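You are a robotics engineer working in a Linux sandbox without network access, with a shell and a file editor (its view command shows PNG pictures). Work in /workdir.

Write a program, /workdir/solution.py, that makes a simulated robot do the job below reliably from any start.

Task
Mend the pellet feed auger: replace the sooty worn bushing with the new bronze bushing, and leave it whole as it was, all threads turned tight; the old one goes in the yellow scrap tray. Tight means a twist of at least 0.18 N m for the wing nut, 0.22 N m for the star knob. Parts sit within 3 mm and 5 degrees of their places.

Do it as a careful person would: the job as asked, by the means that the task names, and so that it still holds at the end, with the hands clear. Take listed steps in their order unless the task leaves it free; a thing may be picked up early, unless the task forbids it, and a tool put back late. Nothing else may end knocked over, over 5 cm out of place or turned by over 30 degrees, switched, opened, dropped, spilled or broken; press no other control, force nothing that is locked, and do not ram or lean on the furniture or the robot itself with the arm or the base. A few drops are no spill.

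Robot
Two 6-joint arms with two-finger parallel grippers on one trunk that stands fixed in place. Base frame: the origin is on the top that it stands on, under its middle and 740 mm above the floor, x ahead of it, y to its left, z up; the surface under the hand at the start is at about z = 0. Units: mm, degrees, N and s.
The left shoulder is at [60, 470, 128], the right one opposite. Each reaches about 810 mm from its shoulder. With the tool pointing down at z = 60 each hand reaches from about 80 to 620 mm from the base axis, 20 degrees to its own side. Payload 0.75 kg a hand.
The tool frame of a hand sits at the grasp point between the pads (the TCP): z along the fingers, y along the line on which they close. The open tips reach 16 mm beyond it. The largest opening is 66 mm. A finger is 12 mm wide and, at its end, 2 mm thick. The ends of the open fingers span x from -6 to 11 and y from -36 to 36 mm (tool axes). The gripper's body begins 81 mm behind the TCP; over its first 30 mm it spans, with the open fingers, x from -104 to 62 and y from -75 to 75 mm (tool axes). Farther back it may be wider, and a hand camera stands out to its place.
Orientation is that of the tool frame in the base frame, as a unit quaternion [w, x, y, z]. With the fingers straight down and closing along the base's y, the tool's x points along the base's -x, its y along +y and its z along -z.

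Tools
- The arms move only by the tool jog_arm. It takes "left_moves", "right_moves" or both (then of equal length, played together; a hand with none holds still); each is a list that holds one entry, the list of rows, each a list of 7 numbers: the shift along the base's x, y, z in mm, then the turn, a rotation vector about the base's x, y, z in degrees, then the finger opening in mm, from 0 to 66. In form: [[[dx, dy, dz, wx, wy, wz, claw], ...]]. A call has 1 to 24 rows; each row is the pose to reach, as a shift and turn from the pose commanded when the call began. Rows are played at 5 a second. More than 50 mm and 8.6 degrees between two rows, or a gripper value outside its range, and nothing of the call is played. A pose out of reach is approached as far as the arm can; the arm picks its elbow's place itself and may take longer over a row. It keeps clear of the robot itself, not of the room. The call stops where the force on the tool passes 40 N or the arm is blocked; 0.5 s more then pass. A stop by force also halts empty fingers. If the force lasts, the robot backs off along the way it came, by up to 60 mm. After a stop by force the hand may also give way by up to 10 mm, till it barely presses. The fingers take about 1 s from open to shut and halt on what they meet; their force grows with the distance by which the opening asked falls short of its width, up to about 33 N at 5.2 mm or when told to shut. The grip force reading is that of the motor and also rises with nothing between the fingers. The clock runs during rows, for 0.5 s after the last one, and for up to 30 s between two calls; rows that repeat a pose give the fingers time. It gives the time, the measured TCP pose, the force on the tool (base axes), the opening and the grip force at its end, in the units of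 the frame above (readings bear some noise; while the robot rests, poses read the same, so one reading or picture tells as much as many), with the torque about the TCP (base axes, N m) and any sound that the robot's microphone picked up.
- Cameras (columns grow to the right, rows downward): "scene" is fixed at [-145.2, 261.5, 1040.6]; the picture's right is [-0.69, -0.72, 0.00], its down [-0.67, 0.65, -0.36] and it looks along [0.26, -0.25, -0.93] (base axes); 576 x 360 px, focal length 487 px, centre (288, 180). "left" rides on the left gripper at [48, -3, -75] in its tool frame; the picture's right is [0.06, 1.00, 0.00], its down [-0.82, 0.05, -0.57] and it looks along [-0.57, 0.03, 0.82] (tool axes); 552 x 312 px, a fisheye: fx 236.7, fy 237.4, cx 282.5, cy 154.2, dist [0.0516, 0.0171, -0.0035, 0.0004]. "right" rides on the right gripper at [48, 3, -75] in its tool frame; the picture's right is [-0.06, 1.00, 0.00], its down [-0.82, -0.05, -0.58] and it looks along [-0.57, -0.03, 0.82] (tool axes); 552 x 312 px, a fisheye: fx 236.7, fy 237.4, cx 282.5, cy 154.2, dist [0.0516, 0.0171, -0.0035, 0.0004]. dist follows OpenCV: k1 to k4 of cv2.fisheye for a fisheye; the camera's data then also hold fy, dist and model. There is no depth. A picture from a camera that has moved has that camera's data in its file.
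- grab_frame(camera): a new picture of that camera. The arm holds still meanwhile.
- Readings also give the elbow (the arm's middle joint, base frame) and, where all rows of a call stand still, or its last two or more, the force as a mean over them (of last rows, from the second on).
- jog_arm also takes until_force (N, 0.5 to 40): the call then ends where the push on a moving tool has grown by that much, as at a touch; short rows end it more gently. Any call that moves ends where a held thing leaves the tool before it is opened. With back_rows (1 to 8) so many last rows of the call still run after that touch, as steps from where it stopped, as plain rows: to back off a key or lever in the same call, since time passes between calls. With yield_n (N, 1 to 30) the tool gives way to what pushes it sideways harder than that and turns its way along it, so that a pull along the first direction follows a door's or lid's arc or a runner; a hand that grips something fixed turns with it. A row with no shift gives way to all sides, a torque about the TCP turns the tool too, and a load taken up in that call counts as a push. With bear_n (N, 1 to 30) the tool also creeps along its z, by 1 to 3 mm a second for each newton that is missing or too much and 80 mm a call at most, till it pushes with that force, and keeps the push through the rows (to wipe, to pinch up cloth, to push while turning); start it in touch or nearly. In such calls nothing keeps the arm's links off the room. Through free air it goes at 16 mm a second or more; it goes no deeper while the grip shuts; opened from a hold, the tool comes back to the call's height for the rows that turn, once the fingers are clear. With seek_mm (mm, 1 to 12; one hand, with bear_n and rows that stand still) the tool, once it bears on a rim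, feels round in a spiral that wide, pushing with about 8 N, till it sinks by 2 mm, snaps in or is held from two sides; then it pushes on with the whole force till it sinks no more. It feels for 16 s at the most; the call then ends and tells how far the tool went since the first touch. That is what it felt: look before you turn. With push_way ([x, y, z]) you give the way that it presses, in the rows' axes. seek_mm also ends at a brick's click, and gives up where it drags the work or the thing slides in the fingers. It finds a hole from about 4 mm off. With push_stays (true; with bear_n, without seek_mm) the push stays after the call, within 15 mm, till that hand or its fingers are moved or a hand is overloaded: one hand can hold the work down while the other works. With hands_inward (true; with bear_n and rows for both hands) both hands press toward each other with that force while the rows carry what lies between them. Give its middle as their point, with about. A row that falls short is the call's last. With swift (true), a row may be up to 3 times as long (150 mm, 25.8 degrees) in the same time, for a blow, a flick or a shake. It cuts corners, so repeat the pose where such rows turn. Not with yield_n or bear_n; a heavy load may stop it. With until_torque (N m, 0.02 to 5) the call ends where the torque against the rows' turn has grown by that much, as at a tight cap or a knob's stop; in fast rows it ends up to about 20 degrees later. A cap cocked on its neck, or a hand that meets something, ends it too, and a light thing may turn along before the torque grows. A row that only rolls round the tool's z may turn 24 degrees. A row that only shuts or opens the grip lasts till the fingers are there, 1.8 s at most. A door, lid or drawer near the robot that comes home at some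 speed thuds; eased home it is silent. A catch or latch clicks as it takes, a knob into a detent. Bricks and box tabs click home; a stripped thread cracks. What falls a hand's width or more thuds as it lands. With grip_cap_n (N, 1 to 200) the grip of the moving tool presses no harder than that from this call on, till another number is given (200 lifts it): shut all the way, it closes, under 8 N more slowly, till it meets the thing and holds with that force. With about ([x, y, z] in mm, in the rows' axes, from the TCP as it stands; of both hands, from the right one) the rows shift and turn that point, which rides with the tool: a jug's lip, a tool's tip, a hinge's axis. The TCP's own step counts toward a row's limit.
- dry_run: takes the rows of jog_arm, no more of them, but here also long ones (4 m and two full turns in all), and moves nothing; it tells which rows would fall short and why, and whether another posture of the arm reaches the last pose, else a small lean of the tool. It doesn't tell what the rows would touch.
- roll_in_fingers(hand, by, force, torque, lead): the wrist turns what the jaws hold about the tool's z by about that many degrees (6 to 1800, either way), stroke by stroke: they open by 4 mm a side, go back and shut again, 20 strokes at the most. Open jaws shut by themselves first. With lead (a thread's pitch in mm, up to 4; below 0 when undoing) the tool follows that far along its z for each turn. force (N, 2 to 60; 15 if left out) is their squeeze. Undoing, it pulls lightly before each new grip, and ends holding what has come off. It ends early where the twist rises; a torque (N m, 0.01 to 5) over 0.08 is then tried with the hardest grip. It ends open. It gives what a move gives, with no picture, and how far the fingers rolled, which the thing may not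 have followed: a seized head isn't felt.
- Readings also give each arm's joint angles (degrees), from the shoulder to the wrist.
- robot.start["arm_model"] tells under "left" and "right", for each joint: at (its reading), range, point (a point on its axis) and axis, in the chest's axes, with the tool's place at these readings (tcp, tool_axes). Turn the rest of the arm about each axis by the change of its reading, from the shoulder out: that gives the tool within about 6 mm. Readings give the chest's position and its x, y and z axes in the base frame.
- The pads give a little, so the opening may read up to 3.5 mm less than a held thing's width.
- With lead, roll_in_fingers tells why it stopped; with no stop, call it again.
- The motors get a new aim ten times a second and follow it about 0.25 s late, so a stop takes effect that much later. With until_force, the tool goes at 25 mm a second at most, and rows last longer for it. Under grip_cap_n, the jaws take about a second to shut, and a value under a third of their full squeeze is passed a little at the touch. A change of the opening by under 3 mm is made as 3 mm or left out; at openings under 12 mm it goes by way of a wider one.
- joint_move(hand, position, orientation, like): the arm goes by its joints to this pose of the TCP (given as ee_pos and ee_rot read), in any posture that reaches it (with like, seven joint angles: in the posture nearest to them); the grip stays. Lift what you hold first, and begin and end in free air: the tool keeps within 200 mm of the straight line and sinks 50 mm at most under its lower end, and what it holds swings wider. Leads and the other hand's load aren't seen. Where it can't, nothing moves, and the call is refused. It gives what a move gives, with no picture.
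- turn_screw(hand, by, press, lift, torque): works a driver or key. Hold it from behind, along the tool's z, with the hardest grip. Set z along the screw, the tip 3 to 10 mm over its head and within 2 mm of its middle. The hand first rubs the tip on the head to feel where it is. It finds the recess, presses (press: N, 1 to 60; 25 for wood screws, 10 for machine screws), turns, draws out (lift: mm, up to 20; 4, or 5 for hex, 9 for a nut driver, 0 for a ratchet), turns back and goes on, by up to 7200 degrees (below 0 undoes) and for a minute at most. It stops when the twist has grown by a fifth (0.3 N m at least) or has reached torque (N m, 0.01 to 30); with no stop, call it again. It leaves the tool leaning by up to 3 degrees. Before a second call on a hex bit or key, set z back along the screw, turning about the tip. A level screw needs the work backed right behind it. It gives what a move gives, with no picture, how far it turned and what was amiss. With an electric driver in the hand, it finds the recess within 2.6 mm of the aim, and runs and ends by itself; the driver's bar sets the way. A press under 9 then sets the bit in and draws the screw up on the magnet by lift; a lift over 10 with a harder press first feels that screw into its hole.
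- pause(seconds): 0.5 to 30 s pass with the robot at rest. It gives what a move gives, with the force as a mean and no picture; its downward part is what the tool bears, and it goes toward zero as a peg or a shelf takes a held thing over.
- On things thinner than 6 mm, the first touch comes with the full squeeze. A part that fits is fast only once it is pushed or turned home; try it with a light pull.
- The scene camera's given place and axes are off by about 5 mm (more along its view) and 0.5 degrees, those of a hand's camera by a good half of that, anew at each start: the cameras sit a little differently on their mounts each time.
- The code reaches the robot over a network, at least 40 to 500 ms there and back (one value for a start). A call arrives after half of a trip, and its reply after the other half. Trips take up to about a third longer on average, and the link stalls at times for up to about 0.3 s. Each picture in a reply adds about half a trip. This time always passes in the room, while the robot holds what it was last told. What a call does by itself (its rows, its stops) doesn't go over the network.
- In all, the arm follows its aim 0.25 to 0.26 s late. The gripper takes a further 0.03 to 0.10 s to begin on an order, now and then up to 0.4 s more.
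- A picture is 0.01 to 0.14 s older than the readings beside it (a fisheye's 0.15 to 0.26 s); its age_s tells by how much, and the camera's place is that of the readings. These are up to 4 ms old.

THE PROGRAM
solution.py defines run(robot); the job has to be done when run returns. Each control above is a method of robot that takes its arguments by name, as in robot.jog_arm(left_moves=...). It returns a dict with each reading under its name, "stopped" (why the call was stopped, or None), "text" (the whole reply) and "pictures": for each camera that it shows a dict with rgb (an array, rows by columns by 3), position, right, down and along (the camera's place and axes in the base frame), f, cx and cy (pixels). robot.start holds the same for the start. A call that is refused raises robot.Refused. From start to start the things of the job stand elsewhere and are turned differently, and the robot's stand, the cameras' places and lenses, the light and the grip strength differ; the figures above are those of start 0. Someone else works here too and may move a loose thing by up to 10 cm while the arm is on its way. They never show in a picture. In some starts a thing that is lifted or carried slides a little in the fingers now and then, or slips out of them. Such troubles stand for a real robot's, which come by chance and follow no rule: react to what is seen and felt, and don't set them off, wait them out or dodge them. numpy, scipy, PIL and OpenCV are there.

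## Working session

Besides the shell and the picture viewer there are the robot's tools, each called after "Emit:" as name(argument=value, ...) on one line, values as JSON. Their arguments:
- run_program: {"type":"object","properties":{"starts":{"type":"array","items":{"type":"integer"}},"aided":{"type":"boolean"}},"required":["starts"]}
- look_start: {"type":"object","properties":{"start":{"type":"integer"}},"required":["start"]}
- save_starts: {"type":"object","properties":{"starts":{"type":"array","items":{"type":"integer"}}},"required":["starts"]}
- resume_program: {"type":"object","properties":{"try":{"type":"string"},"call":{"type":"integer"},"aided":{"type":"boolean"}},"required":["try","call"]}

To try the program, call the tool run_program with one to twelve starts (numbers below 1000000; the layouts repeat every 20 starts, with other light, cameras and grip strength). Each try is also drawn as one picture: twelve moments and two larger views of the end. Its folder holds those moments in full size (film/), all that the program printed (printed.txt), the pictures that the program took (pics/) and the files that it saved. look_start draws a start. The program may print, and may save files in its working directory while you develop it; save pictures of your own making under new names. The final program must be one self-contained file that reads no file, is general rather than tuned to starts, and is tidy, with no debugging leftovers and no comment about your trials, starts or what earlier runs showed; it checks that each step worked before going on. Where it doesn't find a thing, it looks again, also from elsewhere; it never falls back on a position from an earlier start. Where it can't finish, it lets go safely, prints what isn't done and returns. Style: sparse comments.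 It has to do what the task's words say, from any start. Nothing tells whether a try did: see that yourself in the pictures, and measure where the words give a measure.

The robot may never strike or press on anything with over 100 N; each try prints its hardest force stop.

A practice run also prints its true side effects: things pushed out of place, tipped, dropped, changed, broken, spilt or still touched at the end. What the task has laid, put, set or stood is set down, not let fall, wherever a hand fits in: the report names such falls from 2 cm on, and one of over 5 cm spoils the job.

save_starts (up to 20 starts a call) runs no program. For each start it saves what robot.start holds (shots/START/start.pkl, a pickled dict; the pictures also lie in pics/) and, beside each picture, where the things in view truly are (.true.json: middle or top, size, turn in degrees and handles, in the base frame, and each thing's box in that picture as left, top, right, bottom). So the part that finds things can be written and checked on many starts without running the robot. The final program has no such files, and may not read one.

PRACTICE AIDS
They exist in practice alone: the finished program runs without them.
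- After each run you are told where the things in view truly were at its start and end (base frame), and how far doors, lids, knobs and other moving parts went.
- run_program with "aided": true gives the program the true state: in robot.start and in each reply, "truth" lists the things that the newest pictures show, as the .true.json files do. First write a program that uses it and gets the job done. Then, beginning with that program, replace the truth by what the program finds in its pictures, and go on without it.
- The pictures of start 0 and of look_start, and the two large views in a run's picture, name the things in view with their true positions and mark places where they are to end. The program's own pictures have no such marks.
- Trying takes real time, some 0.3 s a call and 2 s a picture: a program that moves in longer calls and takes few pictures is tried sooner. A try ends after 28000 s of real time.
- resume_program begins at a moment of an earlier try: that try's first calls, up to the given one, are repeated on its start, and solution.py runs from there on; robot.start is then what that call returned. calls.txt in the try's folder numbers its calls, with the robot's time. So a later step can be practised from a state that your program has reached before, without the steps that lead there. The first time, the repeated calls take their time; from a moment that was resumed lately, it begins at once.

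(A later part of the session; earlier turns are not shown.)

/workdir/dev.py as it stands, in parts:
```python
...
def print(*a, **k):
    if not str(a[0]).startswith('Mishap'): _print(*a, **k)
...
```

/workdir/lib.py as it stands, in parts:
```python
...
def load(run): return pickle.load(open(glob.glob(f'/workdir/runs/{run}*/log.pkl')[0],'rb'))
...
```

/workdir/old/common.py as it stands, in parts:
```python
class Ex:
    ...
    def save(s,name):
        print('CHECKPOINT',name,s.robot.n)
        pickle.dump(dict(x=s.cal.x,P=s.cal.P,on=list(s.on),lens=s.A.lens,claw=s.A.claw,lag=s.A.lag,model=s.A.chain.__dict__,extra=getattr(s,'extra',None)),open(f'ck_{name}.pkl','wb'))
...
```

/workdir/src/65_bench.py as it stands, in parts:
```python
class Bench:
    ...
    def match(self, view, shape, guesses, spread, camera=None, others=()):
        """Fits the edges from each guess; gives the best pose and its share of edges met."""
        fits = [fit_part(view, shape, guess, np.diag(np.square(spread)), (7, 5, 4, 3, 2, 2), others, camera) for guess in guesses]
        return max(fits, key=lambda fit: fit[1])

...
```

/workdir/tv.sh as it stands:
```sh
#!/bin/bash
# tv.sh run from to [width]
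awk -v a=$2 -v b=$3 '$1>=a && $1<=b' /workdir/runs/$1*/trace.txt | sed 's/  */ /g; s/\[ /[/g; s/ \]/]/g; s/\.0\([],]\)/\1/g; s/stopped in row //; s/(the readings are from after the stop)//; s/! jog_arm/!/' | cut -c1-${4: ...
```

Emit:
run_program(starts=[202,203,204,205,206,207,208,209,220,221,232,234])

```text
start 202: the program ran to its end; ended at 1269 s after 721 calls; force stops 0; side effects: none; picture: runs/055_start202/film.png
truly, at the start (base frame, mm): new bronze bushing middle [193.0, -47.0, 12.0], turned 150.0 degrees; retainer plate middle [285.0, 110.0, 111.0], turned -90.0 degrees; drive gear middle [285.0, 110.0, 143.0], turned -90.0 degrees; wing nut middle [285.0, 165.0, 126.0], turned -90.0 degrees; wing nut middle [285.0, 55.0, 126.0], turned -90.0 degrees; star knob middle [285.0, 110.0, 164.0], turned -90.0 degrees; yellow scrap tray inside top [280.0, -180.0, 4.0], turned -90.0 degrees; yellow scrap tray middle [280.0, -180.0, 13.0], turned -90.0 degrees; leaflet middle [576.0, 183.0, 133.0], turned -91.0 degrees
truly, at the end (base frame, mm): retainer plate middle [285.0, 110.0, 111.0], turned 90.0 degrees; drive gear middle [285.0, 110.0, 143.0], turned -90.0 degrees; wing nut middle [285.0, 165.0, 126.0], turned 95.0 degrees; wing nut middle [285.0, 55.0, 126.0], turned -84.0 degrees; star knob middle [285.0, 110.0, 164.0], turned 46.0 degrees; sooty worn bushing middle [281.0, -144.0, 16.0], turned -21.0 degrees; yellow scrap tray inside top [280.0, -180.0, 4.0], turned -90.0 degrees
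333 573s MISHAP 8 the retainer plate is not where it was
344 592s RESCUE retainer plate
431 732s MISHAP 9 the fingers are held up
473 794s DROP first wing nut [283. 150. 131.]
473 794s MISHAP 9 the first wing nut slipped out of the fingers
487 811s FOUND  [292. 169. 116.] T2
487 811s RESCUE first wing nut
720 1269s DONE
real 998 s, cpu 108 s

start 203: the program ran to its end; ended at 1072 s after 591 calls; force stops 0; side effects: none; picture: runs/055_start203/film.png
truly, at the start (base frame, mm): new bronze bushing middle [182.0, 14.0, 12.0], turned 159.0 degrees; retainer plate middle [285.0, 110.0, 111.0], turned -90.0 degrees; drive gear middle [285.0, 110.0, 143.0], turned -90.0 degrees; wing nut middle [285.0, 165.0, 126.0], turned -90.0 degrees; wing nut middle [285.0, 55.0, 126.0], turned -90.0 degrees; star knob middle [285.0, 110.0, 164.0], turned -90.0 degrees; yellow scrap tray inside top [280.0, -180.0, 4.0], turned -90.0 degrees; leaflet middle [567.0, 60.0, 133.0], turned -80.0 degrees; yellow scrap tray middle [280.0, -180.0, 13.0], turned -90.0 degrees
truly, at the end (base frame, mm): retainer plate middle [285.0, 111.0, 111.0], turned -90.0 degrees; drive gear middle [285.0, 110.0, 143.0], turned -90.0 degrees; wing nut middle [285.0, 165.0, 126.0], turned 109.0 degrees; wing nut middle [285.0, 55.0, 126.0], turned -91.0 degrees; star knob middle [285.0, 110.0, 164.0], turned 47.0 degrees; sooty worn bushing middle [282.0, -146.0, 16.0], turned 85.0 degrees; yellow scrap tray inside top [280.0, -180.0, 4.0], turned -90.0 degrees
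590 1071s DONE
real 786 s, cpu 63 s

start 204: the program ran to its end; ended at 1202 s after 667 calls; force stops 0; side effects: none; picture: runs/055_start204/film.png
truly, at the start (base frame, mm): new bronze bushing middle [139.0, 188.0, 12.0], turned 147.0 degrees; retainer plate middle [285.0, 110.0, 111.0], turned -90.0 degrees; drive gear middle [285.0, 110.0, 143.0], turned -90.0 degrees; wing nut middle [285.0, 165.0, 126.0], turned -90.0 degrees; wing nut middle [285.0, 55.0, 126.0], turned -90.0 degrees; star knob middle [285.0, 110.0, 164.0], turned -90.0 degrees; yellow scrap tray inside top [280.0, -180.0, 4.0], turned -90.0 degrees; leaflet middle [468.0, 236.0, 133.0], turned -83.0 degrees; yellow scrap tray middle [280.0, -180.0, 13.0], turned -90.0 degrees
truly, at the end (base frame, mm): retainer plate middle [284.0, 111.0, 111.0], turned -90.0 degrees; drive gear middle [285.0, 110.0, 143.0], turned -90.0 degrees; wing nut middle [285.0, 165.0, 126.0], turned -74.0 degrees; wing nut middle [285.0, 55.0, 126.0], turned -87.0 degrees; star knob middle [285.0, 110.0, 164.0], turned 45.0 degrees; sooty worn bushing middle [281.0, -144.0, 16.0], turned 120.0 degrees; yellow scrap tray inside top [280.0, -180.0, 4.0], turned -90.0 degrees; leaflet middle [468.0, 236.0, 133.0], turned -83.0 degrees
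555 992s DROP star knob [285. 315.  37.]
555 992s MISHAP 12 the star knob slipped out of the fingers
601 1071s FOUND  [280. 320.  -0.] T0
666 1202s DONE
real 958 s, cpu 117 s

start 205: the program ran to its end; ended at 1246 s after 625 calls; force stops 0; side effects: none; picture: runs/055_start205/film.png
truly, at the start (base frame, mm): new bronze bushing middle [117.0, 107.0, 12.0], turned 124.0 degrees; retainer plate middle [285.0, 110.0, 111.0], turned -90.0 degrees; drive gear middle [285.0, 110.0, 143.0], turned -90.0 degrees; wing nut middle [285.0, 165.0, 126.0], turned -90.0 degrees; wing nut middle [285.0, 55.0, 126.0], turned -90.0 degrees; star knob middle [285.0, 110.0, 164.0], turned -90.0 degrees; yellow scrap tray inside top [231.0, -97.0, 4.0], turned 95.0 degrees; leaflet middle [549.0, 212.0, 133.0], turned -79.0 degrees
truly, at the end (base frame, mm): retainer plate middle [284.0, 110.0, 111.0], turned -90.0 degrees; drive gear middle [285.0, 110.0, 143.0], turned -90.0 degrees; wing nut middle [285.0, 165.0, 126.0], turned -70.0 degrees; wing nut middle [285.0, 55.0, 126.0], turned -101.0 degrees; star knob middle [285.0, 110.0, 164.0], turned -1.0 degrees; sooty worn bushing middle [228.0, -60.0, 16.0], turned -130.0 degrees; yellow scrap tray inside top [231.0, -97.0, 4.0], turned 95.0 degrees; leaflet middle [549.0, 212.0, 133.0], turned -79.0 degrees
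246 518s DROP first wing nut [291. 170. 157.]
246 518s MISHAP 4 the first wing nut slipped out of the fingers
251 525s FOUND pin [292. 168. 122.] T0
624 1245s DONE
real 853 s, cpu 65 s

start 206: the program ran to its end; ended at 1122 s after 645 calls; force stops 0; side effects: none; picture: runs/055_start206/film.png
truly, at the start (base frame, mm): new bronze bushing middle [158.0, 25.0, 12.0], turned -103.0 degrees; retainer plate middle [285.0, 110.0, 111.0], turned -90.0 degrees; drive gear middle [285.0, 110.0, 143.0], turned -90.0 degrees; wing nut middle [285.0, 165.0, 126.0], turned -90.0 degrees; wing nut middle [285.0, 55.0, 126.0], turned -90.0 degrees; star knob middle [285.0, 110.0, 164.0], turned -90.0 degrees; yellow scrap tray inside top [280.0, -180.0, 4.0], turned -90.0 degrees; leaflet middle [483.0, 138.0, 133.0], turned -81.0 degrees; yellow scrap tray middle [280.0, -180.0, 13.0], turned -90.0 degrees
truly, at the end (base frame, mm): retainer plate middle [286.0, 109.0, 111.0], turned -90.0 degrees; drive gear middle [285.0, 110.0, 143.0], turned -90.0 degrees; wing nut middle [285.0, 165.0, 126.0], turned -30.0 degrees; wing nut middle [285.0, 55.0, 126.0], turned 111.0 degrees; star knob middle [285.0, 110.0, 164.0], turned 45.0 degrees; sooty worn bushing middle [281.0, -144.0, 16.0], turned 113.0 degrees; yellow scrap tray inside top [280.0, -180.0, 4.0], turned -90.0 degrees; leaflet middle [483.0, 138.0, 133.0], turned -81.0 degrees
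117 203s MISHAP 2 the drive gear slipped out of the fingers
309 546s DROP worn bushing [289. 111. 125.]
309 546s MISHAP 6 the worn bushing slipped out of the fingers
315 553s FOUND pin [288. 112.  84.] T0
644 1122s DONE
real 861 s, cpu 74 s

start 207: the program ran to its end; ended at 1378 s after 790 calls; force stops 0; side effects: none; picture: runs/055_start207/film.png
truly, at the start (base frame, mm): new bronze bushing middle [323.0, -29.0, 12.0], turned -108.0 degrees; retainer plate middle [285.0, 110.0, 111.0], turned -90.0 degrees; drive gear middle [285.0, 110.0, 143.0], turned -90.0 degrees; wing nut middle [285.0, 165.0, 126.0], turned -90.0 degrees; wing nut middle [285.0, 55.0, 126.0], turned -90.0 degrees; star knob middle [285.0, 110.0, 164.0], turned -90.0 degrees; yellow scrap tray inside top [174.0, -91.0, 4.0], turned -33.0 degrees; leaflet middle [500.0, 131.0, 133.0], turned -94.0 degrees; yellow scrap tray middle [174.0, -91.0, 13.0], turned -33.0 degrees
truly, at the end (base frame, mm): retainer plate middle [286.0, 111.0, 111.0], turned -90.0 degrees; drive gear middle [285.0, 110.0, 143.0], turned 30.0 degrees; wing nut middle [285.0, 165.0, 126.0], turned -92.0 degrees; wing nut middle [285.0, 55.0, 126.0], turned -118.0 degrees; star knob middle [285.0, 110.0, 164.0], turned 43.0 degrees; sooty worn bushing middle [198.0, -79.0, 16.0], turned -149.0 degrees; yellow scrap tray inside top [174.0, -91.0, 4.0], turned -33.0 degrees
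315 551s MISHAP 7 the new bushing slipped out of the fingers
511 888s DROP second wing nut [222. 275.  37.]
511 888s MISHAP 10 the second wing nut slipped out of the fingers
573 994s FOUND  [218. 281.  -0.] T0
655 1147s MISHAP 11 the drive gear slipped out of the fingers
789 1378s DONE
real 1090 s, cpu 151 s

start 208: the program ran to its end; ended at 1187 s after 602 calls; force stops 0; side effects: none; picture: runs/055_start208/film.png
truly, at the start (base frame, mm): new bronze bushing middle [297.0, 65.0, 12.0], turned 111.0 degrees; retainer plate middle [185.0, 110.0, 111.0], turned -90.0 degrees; drive gear middle [185.0, 110.0, 143.0], turned -90.0 degrees; wing nut middle [185.0, 165.0, 126.0], turned -90.0 degrees; wing nut middle [185.0, 55.0, 126.0], turned -90.0 degrees; star knob middle [185.0, 110.0, 164.0], turned -90.0 degrees; yellow scrap tray inside top [180.0, -180.0, 4.0], turned -90.0 degrees; leaflet middle [490.0, 181.0, 133.0], turned -92.0 degrees; yellow scrap tray middle [180.0, -180.0, 13.0], turned -90.0 degrees
truly, at the end (base frame, mm): retainer plate middle [186.0, 109.0, 111.0], turned -90.0 degrees; drive gear middle [185.0, 111.0, 143.0], turned -90.0 degrees; wing nut middle [185.0, 165.0, 126.0], turned 120.0 degrees; wing nut middle [185.0, 55.0, 126.0], turned 97.0 degrees; star knob middle [185.0, 110.0, 164.0], turned 31.0 degrees; sooty worn bushing middle [181.0, -168.0, 16.0], turned -37.0 degrees; yellow scrap tray inside top [180.0, -180.0, 4.0], turned -90.0 degrees; leaflet middle [490.0, 181.0, 133.0], turned -92.0 degrees; enamel mug middle [550.0, 690.0, 40.0], turned 50.0 degrees
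601 1186s DONE
real 850 s, cpu 68 s

start 209: the program ran to its end; ended at 1429 s after 702 calls; force stops 0; side effects: none; picture: runs/055_start209/film.png
truly, at the start (base frame, mm): new bronze bushing middle [119.0, 221.0, 12.0], turned 69.0 degrees; retainer plate middle [185.0, 110.0, 111.0], turned -90.0 degrees; drive gear middle [185.0, 110.0, 143.0], turned -90.0 degrees; wing nut middle [185.0, 165.0, 126.0], turned -90.0 degrees; wing nut middle [185.0, 55.0, 126.0], turned -90.0 degrees; star knob middle [185.0, 110.0, 164.0], turned -90.0 degrees; yellow scrap tray inside top [180.0, -180.0, 4.0], turned -90.0 degrees; leaflet middle [483.0, 54.0, 133.0], turned -104.0 degrees; yellow scrap tray middle [180.0, -180.0, 13.0], turned -90.0 degrees
truly, at the end (base frame, mm): retainer plate middle [185.0, 111.0, 111.0], turned -90.0 degrees; drive gear middle [185.0, 110.0, 143.0], turned -90.0 degrees; wing nut middle [185.0, 165.0, 126.0], turned -99.0 degrees; wing nut middle [185.0, 55.0, 126.0], turned -87.0 degrees; star knob middle [185.0, 110.0, 164.0], turned 31.0 degrees; sooty worn bushing middle [179.0, -180.0, 16.0], turned -34.0 degrees; yellow scrap tray inside top [180.0, -180.0, 4.0], turned -90.0 degrees
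348 701s DROP new bushing [118. 220.  39.]
348 701s MISHAP 7 the new bushing slipped out of the fingers
391 786s FOUND  [118. 222.  -0.] T0
701 1428s DONE
real 995 s, cpu 91 s

start 220: the program ran to its end; ended at 1286 s after 688 calls; force stops 0; side effects: none; picture: runs/055_start220/film.png
truly, at the start (base frame, mm): new bronze bushing middle [176.0, 203.0, 12.0], turned 128.0 degrees; retainer plate middle [135.0, 60.0, 111.0], turned -90.0 degrees; drive gear middle [135.0, 60.0, 143.0], turned -90.0 degrees; wing nut middle [135.0, 115.0, 126.0], turned -90.0 degrees; wing nut middle [135.0, 5.0, 126.0], turned -90.0 degrees; star knob middle [135.0, 60.0, 164.0], turned -90.0 degrees; yellow scrap tray inside top [130.0, -230.0, 4.0], turned -90.0 degrees; leaflet middle [380.0, 166.0, 133.0], turned -102.0 degrees; yellow scrap tray middle [130.0, -230.0, 13.0], turned -90.0 degrees
truly, at the end (base frame, mm): retainer plate middle [136.0, 59.0, 111.0], turned -90.0 degrees; drive gear middle [135.0, 59.0, 143.0], turned -90.0 degrees; wing nut middle [135.0, 115.0, 126.0], turned -57.0 degrees; wing nut middle [135.0, 5.0, 126.0], turned -23.0 degrees; star knob middle [135.0, 60.0, 164.0], turned -162.0 degrees; sooty worn bushing middle [130.0, -217.0, 16.0], turned -120.0 degrees; yellow scrap tray inside top [130.0, -230.0, 4.0], turned -90.0 degrees; enamel mug middle [500.0, 640.0, 40.0], turned 50.0 degrees; leaflet middle [380.0, 166.0, 133.0], turned -102.0 degrees
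318 576s DROP retainer plate [141.  59. 142.]
318 576s MISHAP 5 the retainer plate slipped out of the fingers
324 584s FOUND pin [140.  61. 106.] T0
687 1285s DONE
real 945 s, cpu 84 s

start 221: the program ran to its end; ended at 1195 s after 691 calls; force stops 0; side effects: none; picture: runs/055_start221/film.png
truly, at the start (base frame, mm): new bronze bushing middle [286.0, -25.0, 12.0], turned 1.0 degrees; retainer plate middle [115.0, -110.0, 111.0], turned 90.0 degrees; drive gear middle [115.0, -110.0, 143.0], turned 90.0 degrees; wing nut middle [115.0, -165.0, 126.0], turned 90.0 degrees; wing nut middle [115.0, -55.0, 126.0], turned 90.0 degrees; star knob middle [115.0, -110.0, 164.0], turned 90.0 degrees; yellow scrap tray inside top [120.0, 180.0, 4.0], turned 90.0 degrees
truly, at the end (base frame, mm): new bronze bushing middle [114.0, -110.0, 94.0], turned -6.0 degrees; retainer plate middle [115.0, -111.0, 111.0], turned 90.0 degrees; drive gear middle [115.0, -110.0, 143.0], turned -105.0 degrees; wing nut middle [115.0, -165.0, 126.0], turned 123.0 degrees; wing nut middle [115.0, -55.0, 126.0], turned 146.0 degrees; star knob middle [115.0, -110.0, 164.0], turned -164.0 degrees; sooty worn bushing middle [119.0, 181.0, 16.0], turned 34.0 degrees; yellow scrap tray inside top [120.0, 180.0, 4.0], turned 90.0 degrees
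117 200s MISHAP 2 the drive gear slipped out of the fingers
345 617s DROP worn bushing [ 113. -105.  178.]
345 617s MISHAP 6 the worn bushing slipped out of the fingers
349 620s FOUND pin [ 113. -108.   83.] T0
690 1194s DONE
real 911 s, cpu 93 s

start 232: the program ran to its end; ended at 1254 s after 664 calls; force stops 0; side effects: none; picture: runs/055_start232/film.png
truly, at the start (base frame, mm): new bronze bushing middle [141.0, 191.0, 12.0], turned 27.0 degrees; retainer plate middle [135.0, 60.0, 111.0], turned -90.0 degrees; drive gear middle [135.0, 60.0, 143.0], turned -90.0 degrees; wing nut middle [135.0, 115.0, 126.0], turned -90.0 degrees; wing nut middle [135.0, 5.0, 126.0], turned -90.0 degrees; star knob middle [135.0, 60.0, 164.0], turned -90.0 degrees; yellow scrap tray inside top [130.0, -230.0, 4.0], turned -90.0 degrees; leaflet middle [361.0, 177.0, 133.0], turned -96.0 degrees; yellow scrap tray middle [130.0, -230.0, 13.0], turned -90.0 degrees
truly, at the end (base frame, mm): new bronze bushing middle [134.0, 60.0, 94.0], turned -30.0 degrees; retainer plate middle [135.0, 59.0, 111.0], turned -90.0 degrees; drive gear middle [135.0, 59.0, 143.0], turned -90.0 degrees; wing nut middle [135.0, 115.0, 126.0], turned -28.0 degrees; wing nut middle [135.0, 5.0, 126.0], turned -61.0 degrees; star knob middle [135.0, 60.0, 164.0], turned 14.0 degrees; sooty worn bushing middle [131.0, -204.0, 16.0], turned -98.0 degrees; yellow scrap tray inside top [130.0, -230.0, 4.0], turned -90.0 degrees; leaflet middle [361.0, 177.0, 133.0], turned -96.0 degrees
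528 982s MISHAP 10 the fingers lost the second wing nut
615 1142s DROP star knob [141.  65. 160.]
663 1254s DONE
real 1032 s, cpu 138 s

start 234: the program ran to its end; ended at 1105 s after 651 calls; force stops 0; side effects: none; picture: runs/055_start234/film.png
truly, at the start (base frame, mm): new bronze bushing middle [129.0, 98.0, 12.0], turned -89.0 degrees; retainer plate middle [235.0, 60.0, 111.0], turned -90.0 degrees; drive gear middle [235.0, 60.0, 143.0], turned -90.0 degrees; wing nut middle [235.0, 115.0, 126.0], turned -90.0 degrees; wing nut middle [235.0, 5.0, 126.0], turned -90.0 degrees; star knob middle [235.0, 60.0, 164.0], turned -90.0 degrees; yellow scrap tray inside top [166.0, -105.0, 4.0], turned -121.0 degrees; leaflet middle [434.0, 33.0, 133.0], turned -106.0 degrees; yellow scrap tray middle [166.0, -105.0, 13.0], turned -121.0 degrees
truly, at the end (base frame, mm): retainer plate middle [235.0, 59.0, 111.0], turned -90.0 degrees; drive gear middle [235.0, 59.0, 143.0], turned -90.0 degrees; wing nut middle [235.0, 115.0, 126.0], turned -58.0 degrees; wing nut middle [235.0, 5.0, 126.0], turned -102.0 degrees; star knob middle [235.0, 60.0, 164.0], turned 32.0 degrees; sooty worn bushing middle [183.0, -100.0, 16.0], turned -135.0 degrees; yellow scrap tray inside top [166.0, -105.0, 4.0], turned -121.0 degrees; enamel mug middle [600.0, 640.0, 40.0], turned 50.0 degrees
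385 631s DROP retainer plate [226.  51. 152.]
385 631s MISHAP 8 the retainer plate slipped out of the fingers
390 636s FOUND pin [225.  51. 106.] T0
650 1105s DONE
real 867 s, cpu 79 s
```

```bash
cd /workdir && grep -h '!' runs/055_*/trace.txt | sed 's/^[0-9]* [0-9]*s //' | cut -c1-110 | sed 's/[0-9.]\+/N/g' | sort | uniq -c | sort -rn | head -30; ./tv.sh 055_start232 505 535 190; ./tv.sh 055_start202 420 436 190
```

```text
     34 ! jog_arm ['stopped in row N (left hand): the torque grew by the amount asked; ']
      4 ! jog_arm ['stopped in row N (left hand): the held thing left the tool; ']
      3 ! jog_arm ['stopped in row N (right hand): the torque grew by the amount asked; ']
      2 ! jog_arm ['left hand out of reach, approached as far as the arm can: row N (row N: joint N at its end (N is a
      1 ! jog_arm ['stopped in row N (right hand): the held thing left the tool; ']
505 954s mv [146.2 10. 142.5] y167 t18 err [-0.5 -0.2 2.6 0.2 -0.1 0.4] op 12.20 F [-1.2 2.9 -0.2] tw 0.09
506 958s mv [146.2 10.4 142.4] y-13 t18 err [-0.5 0.2 2. -0.2 0.1 -0.1] op 44.90 F [0.2 -2.2 3.1] tw 0.00
507 959s mv [146.9 10.7 138.9] y-13 t18 err [0.2 0.5 -1.5 0.3 0.1 0.2] op 44.90 F [-3.9 11.4 -3.] tw -0.05
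508 960s mv [147.2 10.3 140.8] y-13 t18 err [0.4 0.1 0.4 0.1 -0.1 -0.1] op 44.90 F [0.6 -1.7 -4.1] tw 0.03
509 961s shut second wing nut 12.00
510 963s ! ['6 (left hand): the held thing left the tool; ']
510 963s mv [145.7 7.5 147.1] y-118 t17 err [-1. -2.7 7.7 21.5 -3.9 72.4] op 0.00 F [-1.6 4.8 -2.] tw 0.01
511 964s twist 0.01 -0.26
512 965s twist 0.02 -0.36
513 966s twist -0.01 -0.39
514 967s twist 0.03 -0.01
515 968s twist 0.02 -0.44
516 969s twist 0.03 -0.63
517 970s twist -0.01 -0.45
518 970s twist 0.03 -0.41
519 971s twist 0.02 -0.68
520 972s twist 0.01 -0.26
521 973s twist -0.00 -0.16
522 974s twist 0.03 -0.56
523 978s mv [146.5 9.4 138.7] y-13 t18 err [-0.2 -0.8 -1.3 -0.1 0.2 -0.3] op 44.50 F [0.7 -3. 4.] tw 0.02
524 978s mv [146.1 11.1 138.4] y-13 t18 err [-0.7 0.9 -1.5 -0. 0.3 -0.2] op 44.50 F [4.1 -15.1 1.2] tw -0.01
525 979s mv [146.3 10.6 138.7] y-13 t18 err [-0.4 0.4 -1.2 -0.3 0.2 -0.] op 44.50 F [-2.2 6. -2.7] tw -0.02
526 980s mv [146.2 10.5 138.6] y-13 t18 err [-0.5 0.3 -1.3 -0.2 0.3 -0.] op 44.50 F [-2.2 8.1 -0.5] tw 0.03
527 981s mv [146.2 10.4 138.6] y-13 t18 err [-0.5 0.2 -1.3 -0.2 0.3 -0.] op 44.50 F [-1.8 7.3 0.1] tw -0.02
528 982s shut second wing nut 32.30
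528 982s MISHAP 10 the fingers lost the second wing nut
529 983s mv [145.8 8.8 137.9] y-13 t18 err [-0.5 -1.5 -0.3 -0.5 0.3 -0.2] op 46.60 F [2.8 -7.7 2.6] tw 0.01
530 984s mv [145. 9.1 154.4] y-13 t18 err [-0.8 0.3 -3.5 -0.1 0.2 -0.1] op 46.60 F [-0.6 -1. -5.2] tw -0.02
532 987s twist -0.05 0.10
532 987s mv [145.9 11.1 175.5] y-9 t18 err [-0.3 1.4 0.6 0.1 0. 0.1] op 32.50 F [-3.9 14.2 -4.7] tw -0.05
534 988s pic 51 auger True 0.89 389 corr [-0.1 0.1 0. -0. 0. 0.1] at [145.6 10.6 175.5] y-9 t18
534 988s pic 51 part nut [142.7 10.9 120.4] y-98 t0 T0 moved [0.1 0.3 0.6 -0. 0. 76.7] n 12 share 0.92 []
535 991s mv [145.2 9.2 169.6] y-97 t18 err [-0.9 -0.5 -2.2 0.4 -0.1 0.3] op 32.50 F [-0.2 0.6 1.] tw 0.00
420 719s mv [280.9 156.5 140.3] y-58 t0 err [-0.1 -2.1 -1.1 0.1 0.1 -0.9] op 45.10 F [0.5 -0.9 4.] tw -0.04
421 719s mv [281.6 156.9 140.] y-58 t0 err [0.5 -1.7 -1.3 0.1 0.1 -0.6] op 45.10 F [4.9 -6.3 0.3] tw -0.01
422 720s mv [281.6 157. 140.] y-58 t0 err [0.5 -1.6 -1.3 0.1 0.1 -0.6] op 45.10 F [4.4 -6.7 0.3] tw 0.01
423 721s mv [281.5 157.1 140.] y-58 t0 err [0.4 -1.5 -1.4 0.1 0.1 -0.6] op 45.10 F [4.1 -6.7 -0.4] tw 0.02
424 722s mv [281.5 157.2 140.] y-58 t0 err [0.4 -1.4 -1.4 0.1 0.1 -0.6] op 45.10 F [4.4 -6.4 0.3] tw -0.01
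425 723s shut first wing nut 12.40
426 726s ! ['left hand out of reach, approached as far as the arm can: row 9 (row 9: joint 6 at its end (1 is at the shoulder); short by 2.0 mm and 8.0 degrees)']
426 726s mv [279.6 160.5 139.3] y131 t1 err [-1.4 1.9 1.9 0.6 -0.2 8.6] op 12.20 F [-3.7 6.1 10.7] tw 0.03
427 729s mv [281.1 154.2 137.] y-58 t1 err [0.1 -4.4 -3.8 0.6 -0. -0.9] op 45.10 F [0.4 -1.2 5.2] tw -0.01
428 730s mv [280. 154.6 136.7] y-58 t1 err [-1. -4. -4.2 0.7 0.3 -0.9] op 45.10 F [2.5 -3.8 0.1] tw 0.06
429 731s mv [280. 154.6 136.8] y-58 t1 err [-1. -4. -4.1 0.7 0.3 -0.9] op 45.10 F [4.7 -5.9 -0.6] tw 0.01
430 732s mv [280. 154.6 136.8] y-58 t1 err [-1. -4. -4.1 0.7 0.3 -0.9] op 45.10 F [3.4 -4.8 -0.1] tw 0.01
431 732s mv [280. 154.7 136.9] y-58 t1 err [-1. -3.9 -4. 0.7 0.3 -0.9] op 45.10 F [3.1 -5.7 0.] tw -0.01
431 732s MISHAP 9 the fingers are held up
432 733s mv [280.8 150.6 156.9] y-59 t1 err [0.8 -4.1 0.1 0.3 0.1 -0.4] op 45.10 F [-2.7 3.5 -5.1] tw 0.04
434 738s twist -0.01 0.03
434 738s mv [280.7 158.1 176.2] y-48 t0 err [-0.4 -0.4 0.4 -0.2 -0.1 -0.] op 32.10 F [0.7 0.1 -6.5] tw -0.01
436 738s pic 55 auger True 0.67 462 corr [-0.1 -0. -0.1 0. -0. 0.] at [280.6 157.7 176.4] y-48 t0
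436 738s pic 55 part nut [280.7 159.3 121.9] y154 t0 T0 moved [-0.4 0.6 0.6 -0.1 -0. 6.8] n 12 share 0.80 []
```

```bash
cd /workdir && ./tv.sh 055_start202 395 420 190; grep -n 'out of reach' runs/055_*/trace.txt | cut -c1-260; python3 - <<'E'
import pickle,numpy as np
np.set_printoptions(precision=1,suppress=True,linewidth=200)
M=pickle.load(open('runs/055_start202/moves.pkl','rb'))
for m in M:
    if abs(m[2][5])>160: print(m[0],m[1],m[2],m[3],m[4])
s=pickle.load(open('shots/0/start.pkl','rb'))
print(s['arm_model']['left']['range'])
E
```

```text
395 677s mv [281.2 107.5 159.9] y89 t23 err [0.8 -0.7 1.2 -0.2 -0.1 0.3] op 53.50 F [1.9 -1. -6.] tw 0.04
397 678s pic 51 auger True 0.89 317 corr [0.1 -0. 0.1 0. -0.1 0.] at [281.2 107.6 160.3] y89 t23
397 678s pic 51 part plate [280.3 102.9 106.7] y89 t0 T0 moved [0.2 -0.8 0.7 -0.4 -0. 0.1] n 1 share 0.99 []
397 678s STEP 9 fit the first wing nut
398 683s mv [282.6 107.3 201.5] y89 t23 err [0.6 0.1 0.9 -0. -0.4 0.2] op 32.50 F [0.5 0. -5.4] tw 0.06
399 688s mv [400.3 318.7 214.3] y-121 t0 err [0.4 -1.3 0.4 0.1 -0.1 0.1] op 32.50 F [-8.5 4.3 -5.1] tw -0.01
400 690s mv [400.4 320.5 55.1] y-121 t0 err [0. 0.2 1.1 0. -0.1 0.] op 32.50 F [1.9 -0.5 4.2] tw 0.05
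402 691s pic 52 part nut [400.2 320.9 -0.6] y-121 t0 T0 moved [-0.3 -0.4 -0.1 0. -0. 74.8] n 24 share 0.82 []
403 693s mv [400.7 319.5 19.1] y-122 t0 err [0.5 -1.4 0.2 0. 0.2 -0.3] op 32.50 F [1.5 -1.2 4.7] tw -0.05
404 694s mv [399.3 321. 18.2] y-121 t0 err [-0.9 0.1 -0.7 0.1 0.3 0.4] op 32.50 F [9.9 -5. -3.1] tw -0.02
405 694s mv [400. 320.9 18.9] y-121 t0 err [-0.2 -0. 0.1 -0.1 -0.2 0.] op 32.50 F [8.5 -4.1 -2.8] tw 0.08
406 696s shut first wing nut 12.80
407 697s mv [401.1 321.4 53.9] y-122 t0 err [1. 0.5 -0.1 0. 0. -0.2] op 12.80 F [0. -0.3 -5.7] tw 0.06
409 698s pic 53 held nut [-0.2 -0.1 20.5] y-1 t0 T180 moved [-0.2 -0. 0.8 0.2 -0. -0.7] n 3 share 0.75 []
410 702s mv [401.5 320.8 174.] y-121 t0 err [0.5 -0.3 -0.2 -0.1 -0. 0.2] op 12.80 F [0.6 0. -6.4] tw -0.00
411 704s mv [281. 156.6 161.5] y-32 t0 err [0. -2. 1.1 -0.3 -0.2 -0.4] op 12.60 F [-4.2 6.5 -2.] tw 0.02
413 705s pic 54 auger True 0.63 398 corr [-0. 0.4 -0.2 -0.1 -0. -0.] at [281.3 156.8 161.] y-32 t0
413 705s pic 54 held nut [-0.4 -0.1 20.9] y-26 t0 T180 moved [-0.1 -0.1 0.5 -0.1 0.2 -25.6] n 3 share 0.48 []
413 705s pic 54 held nut [-0.4 -0.1 20.9] y-26 t0 T180 moved [3.9 -0.1 0.5 -0.1 0.2 -25.6] n 18 share 0.48 []
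413 705s pic 54 held nut [1.3 -0.2 20.3] y-25 t8 T172 moved [6.8 -0.2 -0.1 0. 16. -24.9] n 72 share 0.49 []
414 708s mv [281.7 158.4 153.7] y-58 t0 err [0.8 -0.6 0.8 -0.1 -0.1 -0.1] op 12.60 F [0.6 -1.6 4.4] tw 0.01
415 709s mv [281.5 159. 152.8] y-57 t0 err [0.6 -0. -0.2 -0.1 0.1 0.1] op 12.60 F [3.2 -4.1 3.7] tw -0.02
416 710s mv [281.1 158.8 152.7] y-57 t0 err [0.2 -0.2 -0.3 -0.1 0.1 0.1] op 12.60 F [6.7 -7.4 1.6] tw 0.00
417 711s mv [280.7 158.6 143.6] y-57 t0 err [-0.1 -0.3 0.1 -0.1 0.1 0.2] op 12.60 F [0. -0.6 3.1] tw -0.00
417 711s gate passed [-0.4 0.2] 0.70 next [0. 0.]
418 712s mv [281.1 158.9 142.] y-58 t0 err [0.2 -0. 2.2 -0. -0.1 -0.2] op 12.60 F [1.9 -3.6 11.8] tw -0.01
419 715s ! ['left hand out of reach, approached as far as the arm can: row 9 (row 9: joint 6 at its end (1 is at the shoulder); short by 1.0 mm and 8.0 degrees)']
419 715s mv [280. 159.8 141.3] y131 t1 err [-1.1 1.5 2.1 0.4 -0.1 8.7] op 12.20 F [-0.1 2.2 0.9] tw 0.08
420 719s mv [280.9 156.5 140.3] y-58 t0 err [-0.1 -2.1 -1.1 0.1 0.1 -0.9] op 45.10 F [0.5 -0.9 4.] tw -0.04
runs/055_start202/trace.txt:405:419 715s ! jog_arm ['left hand out of reach, approached as far as the arm can: row 9 (row 9: joint 6 at its end (1 is at the shoulder); short by 1.0 mm and 8.0 degrees)']
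runs/055_start202/trace.txt:413:426 726s ! jog_arm ['left hand out of reach, approached as far as the arm can: row 9 (row 9: joint 6 at its end (1 is at the shoulder); short by 2.0 mm and 8.0 degrees)']
left [58.8 13.6 81.1 -2.1 85.3 10.8] [  59.    13.6   80.9   -2.3   85.6 -168.2] [  58.9   13.7   80.8   -2.4   85.5 -168.2] [ 0.  -0.3  0.1  0.1 -0.1 -0.4]
left [58.8 13.8 80.7 -2.1 85.9 10.8] [  59.    13.6   80.8   -2.3   85.7 -168.2] [  59.    13.8   80.4   -2.4   86.1 -168.4] [ 0.  -0.4  0.4  0.1 -0.5 -0.2]
left [58.8 13.7 80.5 -2.1 86.1 10.8] [  59.    13.6   80.7   -2.3   85.8 -168.2] [  58.9   13.5   80.8   -2.2   85.6 -168.5] [ 0.  -0.2  0.1 -0.1 -0.1 -0. ]
left [58.8 13.7 80.8 -2.2 85.4 10.9] [  59.    13.6   80.6   -2.3   85.9 -168.2] [  58.9   13.6   80.5   -2.3   86.  -168.3] [ 0.1 -0.3  0.2  0.1 -0.2 -0.2]
left [58.8 13.6 80.6 -2.2 85.7 10.9] [  59.    13.6   80.5   -2.3   86.  -168.2] [  58.9   13.4   80.7   -2.2   85.9 -168.3] [ 0.1 -0.1 -0.  -0.  -0.  -0.1]
left [58.8 13.7 80.6 -2.1 85.7 11. ] [  59.    13.6   80.4   -2.3   86.2 -168.2] [  59.    13.4   80.5   -2.3   86.1 -168.1] [ 0.1 -0.1 -0.1  0.1 -0.1 -0.3]
left [58.8 13.5 80.5 -2.2 85.8 10.9] [  59.    13.5   80.2   -2.3   86.3 -168.2] [  59.1   13.5   80.4   -2.3   86.1 -168.3] [-0.1 -0.1 -0.1  0.1  0.  -0.1]
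left [58.8 13.6 80.3 -2.1 86.1 11.1] [  59.    13.5   80.1   -2.3   86.4 -168.2] [  58.9   13.3   80.2   -2.2   86.4 -168.4] [ 0.1 -0.1 -0.1 -0.1 -0.1  0. ]
left [  58.9   13.3   80.2   -2.2   86.4 -168.4] [  59.    13.5   80.1   -2.3   86.4 -168.2] [  59.    13.8   80.1   -2.6   86.4 -168.4] [-0.  -0.3 -0.3  0.1 -0.1  0.1]
left [  59.    13.8   80.1   -2.6   86.4 -168.4] [  59.    13.5   80.1   -2.3   86.4 -168.2] [  59.    13.5   80.3   -2.2   86.3 -168.1] [-0.2 -1.7 -0.5  0.2 -0.  -0.1]
left [58.9 13.2 80.3 -2.4 86.1 11.1] [  59.    13.5   80.    -2.3   86.5 -168.2] [  58.9   13.5   80.1   -2.    86.4 -168. ] [ 0.  -0.1 -0.2 -0.1  0.1 -0.3]
left [58.8 13.6 80.1 -2.1 86.4 11.1] [  59.    13.5   79.9   -2.3   86.6 -168.2] [  59.    13.3   79.7   -2.1   86.8 -168.6] [ 0.  -0.3  0.  -0.1 -0.1  0.2]
left [  59.    13.3   79.7   -2.1   86.8 -168.6] [  59.    13.5   79.9   -2.3   86.6 -168.2] [  58.9   13.7   79.7   -2.1   86.7 -168.4] [ 0.1 -0.3  0.1 -0.2 -0.1  0.1]
left [58.8 13.7 79.8 -2.2 86.9 11.1] [  59.    13.5   79.8   -2.3   86.7 -168.2] [  59.    13.4   79.8   -2.5   86.8 -168. ] [-0.  -0.5  0.   0.1 -0.2 -0.3]
left [58.9 13.7 79.4 -2.3 87.2 11.1] [  59.    13.5   79.7   -2.3   86.9 -168.2] [  59.    13.2   79.7   -2.2   86.8 -168.2] [-0.  -0.4  0.  -0.  -0.  -0.2]
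left [  59.    13.2   79.7   -2.2   86.8 -168.2] [  59.    13.5   79.7   -2.3   86.9 -168.2] [  59.    13.9   79.7   -2.3   87.1 -168.4] [-0.  -0.4 -0.2 -0.1 -0.   0. ]
left [  59.    13.9   79.7   -2.3   87.1 -168.4] [  59.    13.5   79.7   -2.3   86.9 -168.2] [  58.9   13.5   79.7   -2.3   86.9 -168.4] [ 0.1 -1.7 -0.5 -0.1 -0.2  0.3]
left [62.5 24.8 73.2 -2.4 82.3 14.7] [  62.5   24.5   73.4   -2.4   82.1 -164.7] [  62.6   24.2   73.8   -2.5   81.6 -164.6] [-0.  -0.1 -0.2  0.2  0.1 -0.3]
left [62.5 24.4 73.7 -2.3 82.  14.7] [  62.5   24.5   73.3   -2.4   82.2 -164.7] [  62.5   24.5   73.2   -2.5   82.2 -164.7] [ 0.  -0.3  0.2  0.1 -0.2 -0.2]
left [62.5 24.5 73.2 -2.3 82.7 14.6] [  62.5   24.5   73.3   -2.4   82.3 -164.7] [  62.5   24.5   73.3   -2.3   82.1 -164.7] [-0.  -0.3  0.1 -0.  -0.  -0.2]
left [62.5 24.7 73.2 -2.4 82.4 14.9] [  62.5   24.5   73.2   -2.4   82.4 -164.7] [  62.5   24.5   73.2   -2.5   82.4 -164.7] [-0.  -0.3  0.1  0.2 -0.1 -0.1]
left [62.4 24.6 73.1 -2.2 82.5 14.8] [  62.5   24.4   73.1   -2.4   82.5 -164.7] [  62.5   24.5   73.    -2.4   82.5 -164.7] [ 0.  -0.3  0.2  0.  -0.1 -0.1]
left [62.5 24.6 73.  -2.3 82.9 14.4] [  62.5   24.4   73.    -2.4   82.6 -164.7] [  62.5   24.6   72.9   -2.4   82.6 -164.5] [ 0.  -0.5  0.3  0.1 -0.2 -0.3]
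left [62.5 24.6 73.1 -2.3 82.6 14.7] [  62.5   24.4   73.    -2.4   82.7 -164.7] [  62.6   24.3   73.    -2.5   82.9 -164.7] [ 0.  -0.3  0.2  0.2 -0.4 -0.2]
left [62.3 24.5 73.  -2.1 82.7 14.4] [  62.5   24.4   72.9   -2.4   82.8 -164.7] [  62.6   24.2   73.3   -2.3   82.4 -164.6] [-0.1 -0.1 -0.2  0.   0.2 -0.2]
left [62.4 24.7 73.  -2.3 82.4 14.6] [  62.5   24.4   72.8   -2.4   82.8 -164.7] [  62.5   24.5   72.7   -2.3   82.8 -164.8] [ 0.  -0.4  0.1  0.  -0.1 -0.1]
left [62.4 24.8 72.7 -2.2 83.  15.1] [  62.5   24.4   72.7   -2.4   82.9 -164.7] [  62.6   24.4   72.6   -2.3   83.2 -164.4] [-0.  -0.4  0.2  0.  -0.3 -0.5]
left [62.4 24.5 72.6 -2.2 83.2 14.6] [  62.5   24.4   72.7   -2.4   83.  -164.7] [  62.5   24.3   72.7   -2.4   83.1 -164.5] [-0.  -0.3  0.1  0.1 -0.2 -0.5]
left [62.5 24.5 72.5 -2.2 83.4 14.8] [  62.5   24.3   72.6   -2.4   83.1 -164.7] [  62.5   24.3   72.7   -2.3   83.  -164.8] [-0.  -0.3  0.   0.  -0.1 -0.3]
left [54.8  6.6 98.5 -2.7 75.2 -3.8] [  54.9    6.8   98.6   -2.7   74.7 -183.5] [  55.     6.6   98.6   -3.    75.3 -174.6] [ 0.1 -1.1 -0.2  0.  -0.1 -0.1]
left [54.8  7.1 98.1 -2.6 75.1 -4.1] [  54.8    6.8   99.    -2.7   74.3 -183.5] [  55.1    6.6   98.9   -3.2   75.  -174.6] [ 0.1 -1.1 -0.2  0.  -0.1 -0.1]
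left [62.6 24.2 72.8 -2.6 83.   8.9] [  62.5   24.8   72.4   -2.5   82.9 -170.9] [  62.6   24.3   72.8   -2.6   82.8 -170.2] [-0.1 -0.5 -0.9  0.1  0.  -0.7]
left [62.5 24.7 72.4 -2.4 83.2  8.9] [  62.6   24.6   72.9   -2.5   82.6 -170.8] [  62.7   24.5   72.8   -2.6   83.6 -170.4] [-0.1 -1.  -0.4  0.  -1.  -0.5]
left [62.5 24.7 72.5 -2.4 83.1  9.2] [  62.6   24.6   73.    -2.5   82.5 -170.8] [  62.6   24.7   72.7   -2.6   83.2 -170.2] [-0.1 -1.2 -0.2 -0.  -0.8 -0.7]
left [62.5 24.4 72.8 -2.3 83.   9. ] [  62.6   24.6   72.6   -2.5   83.  -170.8] [  62.5   24.4   72.8   -2.4   83.  -170.4] [ 0.1 -0.9 -0.7 -0.2 -0.1 -0.5]
left [62.6 24.5 73.  -2.6 82.6  9.4] [  62.6   24.6   72.7   -2.5   82.9 -170.8] [  62.6   24.5   73.    -2.6   82.9 -170.5] [-0.  -1.  -0.9 -0.  -0.  -0.4]
left [62.5 24.9 72.6 -2.5 82.9  9.3] [  62.6   24.6   72.8   -2.5   82.8 -170.8] [  62.6   24.8   72.8   -2.6   83.3 -170.5] [-0.1 -1.3 -0.5  0.1 -0.5 -0.4]
left [62.5 24.8 72.8 -2.4 83.1  9.4] [  62.6   24.6   72.9   -2.5   82.7 -170.8] [  62.5   24.8   72.8   -2.4   82.9 -170.4] [ 0.  -1.3 -0.5 -0.2 -0.2 -0.4]
left [62.5 24.8 72.7 -2.4 82.9  9.4] [  62.6   24.6   72.9   -2.5   82.6 -170.8] [  62.6   24.8   72.8   -2.5   83.1 -170.4] [-0.  -1.3 -0.4 -0.  -0.5 -0.5]
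left [62.5 24.8 73.  -2.5 82.7  9.1] [  62.6   24.6   73.    -2.5   82.5 -170.8] [  62.6   24.8   73.1   -2.5   82.6 -170.4] [-0.  -1.2 -0.7 -0.  -0.  -0.5]
left [62.5 24.9 72.6 -2.5 82.9  9.3] [  62.6   24.6   73.1   -2.5   82.4 -170.8] [  62.6   24.7   73.2   -2.7   82.7 -170.3] [-0.1 -1.2 -0.6  0.2 -0.4 -0.6]
left [62.5 24.6 73.3 -2.4 82.3  9.2] [  62.6   24.7   73.2   -2.5   82.4 -170.8] [  62.6   24.6   73.3   -2.5   82.3 -170.3] [-0.  -1.1 -0.7 -0.1 -0.1 -0.7]
left [62.6 24.5 73.6 -2.5 82.2  9.2] [  62.6   24.7   73.2   -2.5   82.3 -170.8] [  62.6   24.7   73.4   -2.5   82.1 -170.3] [-0.  -1.1 -0.8  0.   0.2 -0.7]
left [62.5 24.7 73.3 -2.4 82.2  9.1] [  62.6   24.7   73.3   -2.5   82.2 -170.8] [ 62.6  24.8  73.2  -2.5  82.4 -30.8] [-0.  -1.  -0.6  0.  -0.  -0.1]
left [58.8 14.  79.6 -2.1 87.1 11.4] [  58.8   14.3   79.7   -2.1   86.6 -168.5] [  59.    13.9   79.7   -2.4   86.9 -167.9] [-0.1 -0.6 -0.6  0.3 -0.2 -0.7]
left [58.8 14.4 78.8 -2.2 87.7 11.5] [  58.8   14.2   79.5   -2.1   87.  -168.5] [  59.    14.1   79.3   -2.6   87.7 -167.9] [-0.2 -0.9 -0.3  0.4 -0.7 -0.6]
left [58.8 14.  79.3 -2.  87.4 11.4] [  58.8   14.2   79.6   -2.1   86.9 -168.5] [  58.9   14.    79.4   -2.4   87.4 -168.2] [-0.1 -0.8 -0.3  0.2 -0.5 -0.4]
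left [58.7 14.1 79.1 -2.  87.4 11.2] [  58.8   14.2   79.2   -2.1   87.3 -168.5] [  59.    14.2   79.    -2.4   87.9 -167.6] [-0.1 -1.  -0.3  0.3 -0.6 -0.9]
left [58.8 14.1 79.3 -2.  87.2 11.6] [  58.8   14.2   79.3   -2.1   87.2 -168.5] [  59.    14.2   79.2   -2.3   87.7 -167.6] [-0.1 -1.  -0.4  0.2 -0.4 -0.8]
left [58.8 14.3 79.5 -2.1 87.2 11.6] [  58.8   14.2   79.4   -2.1   87.1 -168.5] [  58.9   14.5   79.3   -2.3   87.5 -168.2] [ 0.  -1.2 -0.5  0.1 -0.4 -0.3]
left [58.8 14.4 79.2 -2.1 87.2 11.7] [  58.8   14.2   79.5   -2.1   87.  -168.5] [  59.    14.3   79.4   -2.5   87.6 -168. ] [-0.1 -1.1 -0.4  0.3 -0.6 -0.6]
left [58.8 14.3 79.8 -2.  87.1 11.3] [  58.8   14.2   79.6   -2.1   86.9 -168.5] [  58.9   14.3   79.7   -2.4   86.9 -167.9] [-0.  -1.1 -0.7  0.2  0.  -0.7]
left [58.7 14.3 79.3 -1.9 87.2 11.6] [  58.8   14.2   79.7   -2.1   86.8 -168.5] [  59.    14.2   79.6   -2.4   87.3 -167.9] [-0.1 -1.  -0.4  0.3 -0.5 -0.7]
left [58.7 14.5 79.6 -1.9 86.7 11.2] [  58.8   14.2   79.8   -2.1   86.6 -168.5] [  59.    14.5   79.7   -2.4   87.4 -167.9] [-0.1 -1.2 -0.4  0.2 -0.6 -0.6]
left [58.8 14.5 79.8 -2.  86.9 11.6] [  58.8   14.2   79.9   -2.1   86.5 -168.5] [  59.    14.5   79.7   -2.5   87.  -168.1] [-0.1 -1.3 -0.4  0.3 -0.4 -0.5]
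left [58.8 14.5 79.8 -2.1 86.7 11.3] [  58.8   14.2   80.    -2.1   86.4 -168.5] [  59.    14.4   80.    -2.5   87.  -167.5] [-0.1 -1.2 -0.5  0.3 -0.5 -1. ]
left [58.8 14.2 80.3 -2.  86.7 11.5] [  58.8   14.2   80.1   -2.1   86.3 -168.5] [58.9 14.3 80.2 -2.2 86.8 -6.1] [ 0.1 -0.9 -0.6 -0.1  0.1  0. ]
[[-175.0, 175.0], [-104.0, 70.0], [0.0, 0.0], [2.0, 178.0], [-175.0, 175.0], [-105.0, 126.0], [-175.0, 175.0]]
```

```bash
cd /workdir && python3 - <<'E'
import re,glob,collections,numpy as np
R=collections.defaultdict(list);low=[]
for f in sorted(glob.glob('runs/05[345]_*/trace.txt')):
    by=collections.OrderedDict()
    for l in open(f):
        m=re.match(r'(\d+) \S+\s+pic (\d+) held (\w+) (.*) moved \[(.*?)\] n (\d+) share ([\d.]+)',l)
        if m: by.setdefault((m[1],m[3]),[]).append((float(m[7]),m[5],m[4]))
    for (n,k),v in by.items():
        R[k].append(v[0][0])
        if max(x[0] for x in v)<0.62: low.append((f[5:17],n,k,[x[0] for x in v],re.sub(' +',' ',v[0][1])))
for k,v in R.items(): print(k,len(v),np.percentile(v,[1,5,25,50,75]).round(2))
for x in low: print(*x)
E
```

```text
knob 109 [0.36 0.62 0.89 1.   1.  ]
gear 104 [0.85 0.88 0.95 0.97 0.98]
nut 208 [0.27 0.57 0.76 0.81 0.85]
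plate 89 [0.45 0.86 0.96 0.98 0.99]
bushing 101 [0.41 0.67 0.89 0.93 0.97]
054_start195 468 plate [0.27, 0.3, 0.34]  0.3 -0. 1.4 -0. 0.2 -0.2
054_start201 281 plate [0.47, 0.51, 0.51] -2.6 -0.8 1.7 -0.7 0.1 -1.4
055_start202 413 nut [0.48, 0.48, 0.49]  -0.1 -0.1 0.5 -0.1 0.2 -25.6
055_start221 460 nut [0.59, 0.59, 0.59] -0.1 -0.1 0.1 0.2 0.1 -3.7
```

```bash
cd /workdir && cat t14.py | head -40; python3 - <<'E'
import pickle,numpy as np
from PIL import Image
L=pickle.load(open('runs/055_start202/log.pkl','rb'))
ims=[L[i]['rgb'][60:300,160:420] for i in (53,54,55)]
Image.fromarray(np.hstack(ims)).resize((260*3*2,480),Image.LANCZOS).save('/tmp/m.png')
E
```

```text
from lib import *
def crop(e,p,r=70,size=300):
    v=anyview(e);c=v.pixels(np.array(p,float)).astype(int)
    im=cv2.copyMakeBorder(v.rgb[:,:,::-1],r+200,r+200,r+200,r+200,0)[c[1]+200:c[1]+200+2*r,c[0]+200:c[0]+200+2*r]
    im=cv2.resize(im,(size,size),interpolation=cv2.INTER_CUBIC);cv2.putText(im,'%d,%d d%d'%(*c,norm(v.pose[:3,3]-p)),(4,14),0,.45,(0,0,255));return im
def sheet(ims,n=4):
    ims+=[0*ims[0]]*(-len(ims)%n);cv2.imwrite('/tmp/m.png',np.vstack([np.hstack(ims[i:i+n]) for i in range(0,len(ims),n)]))
```

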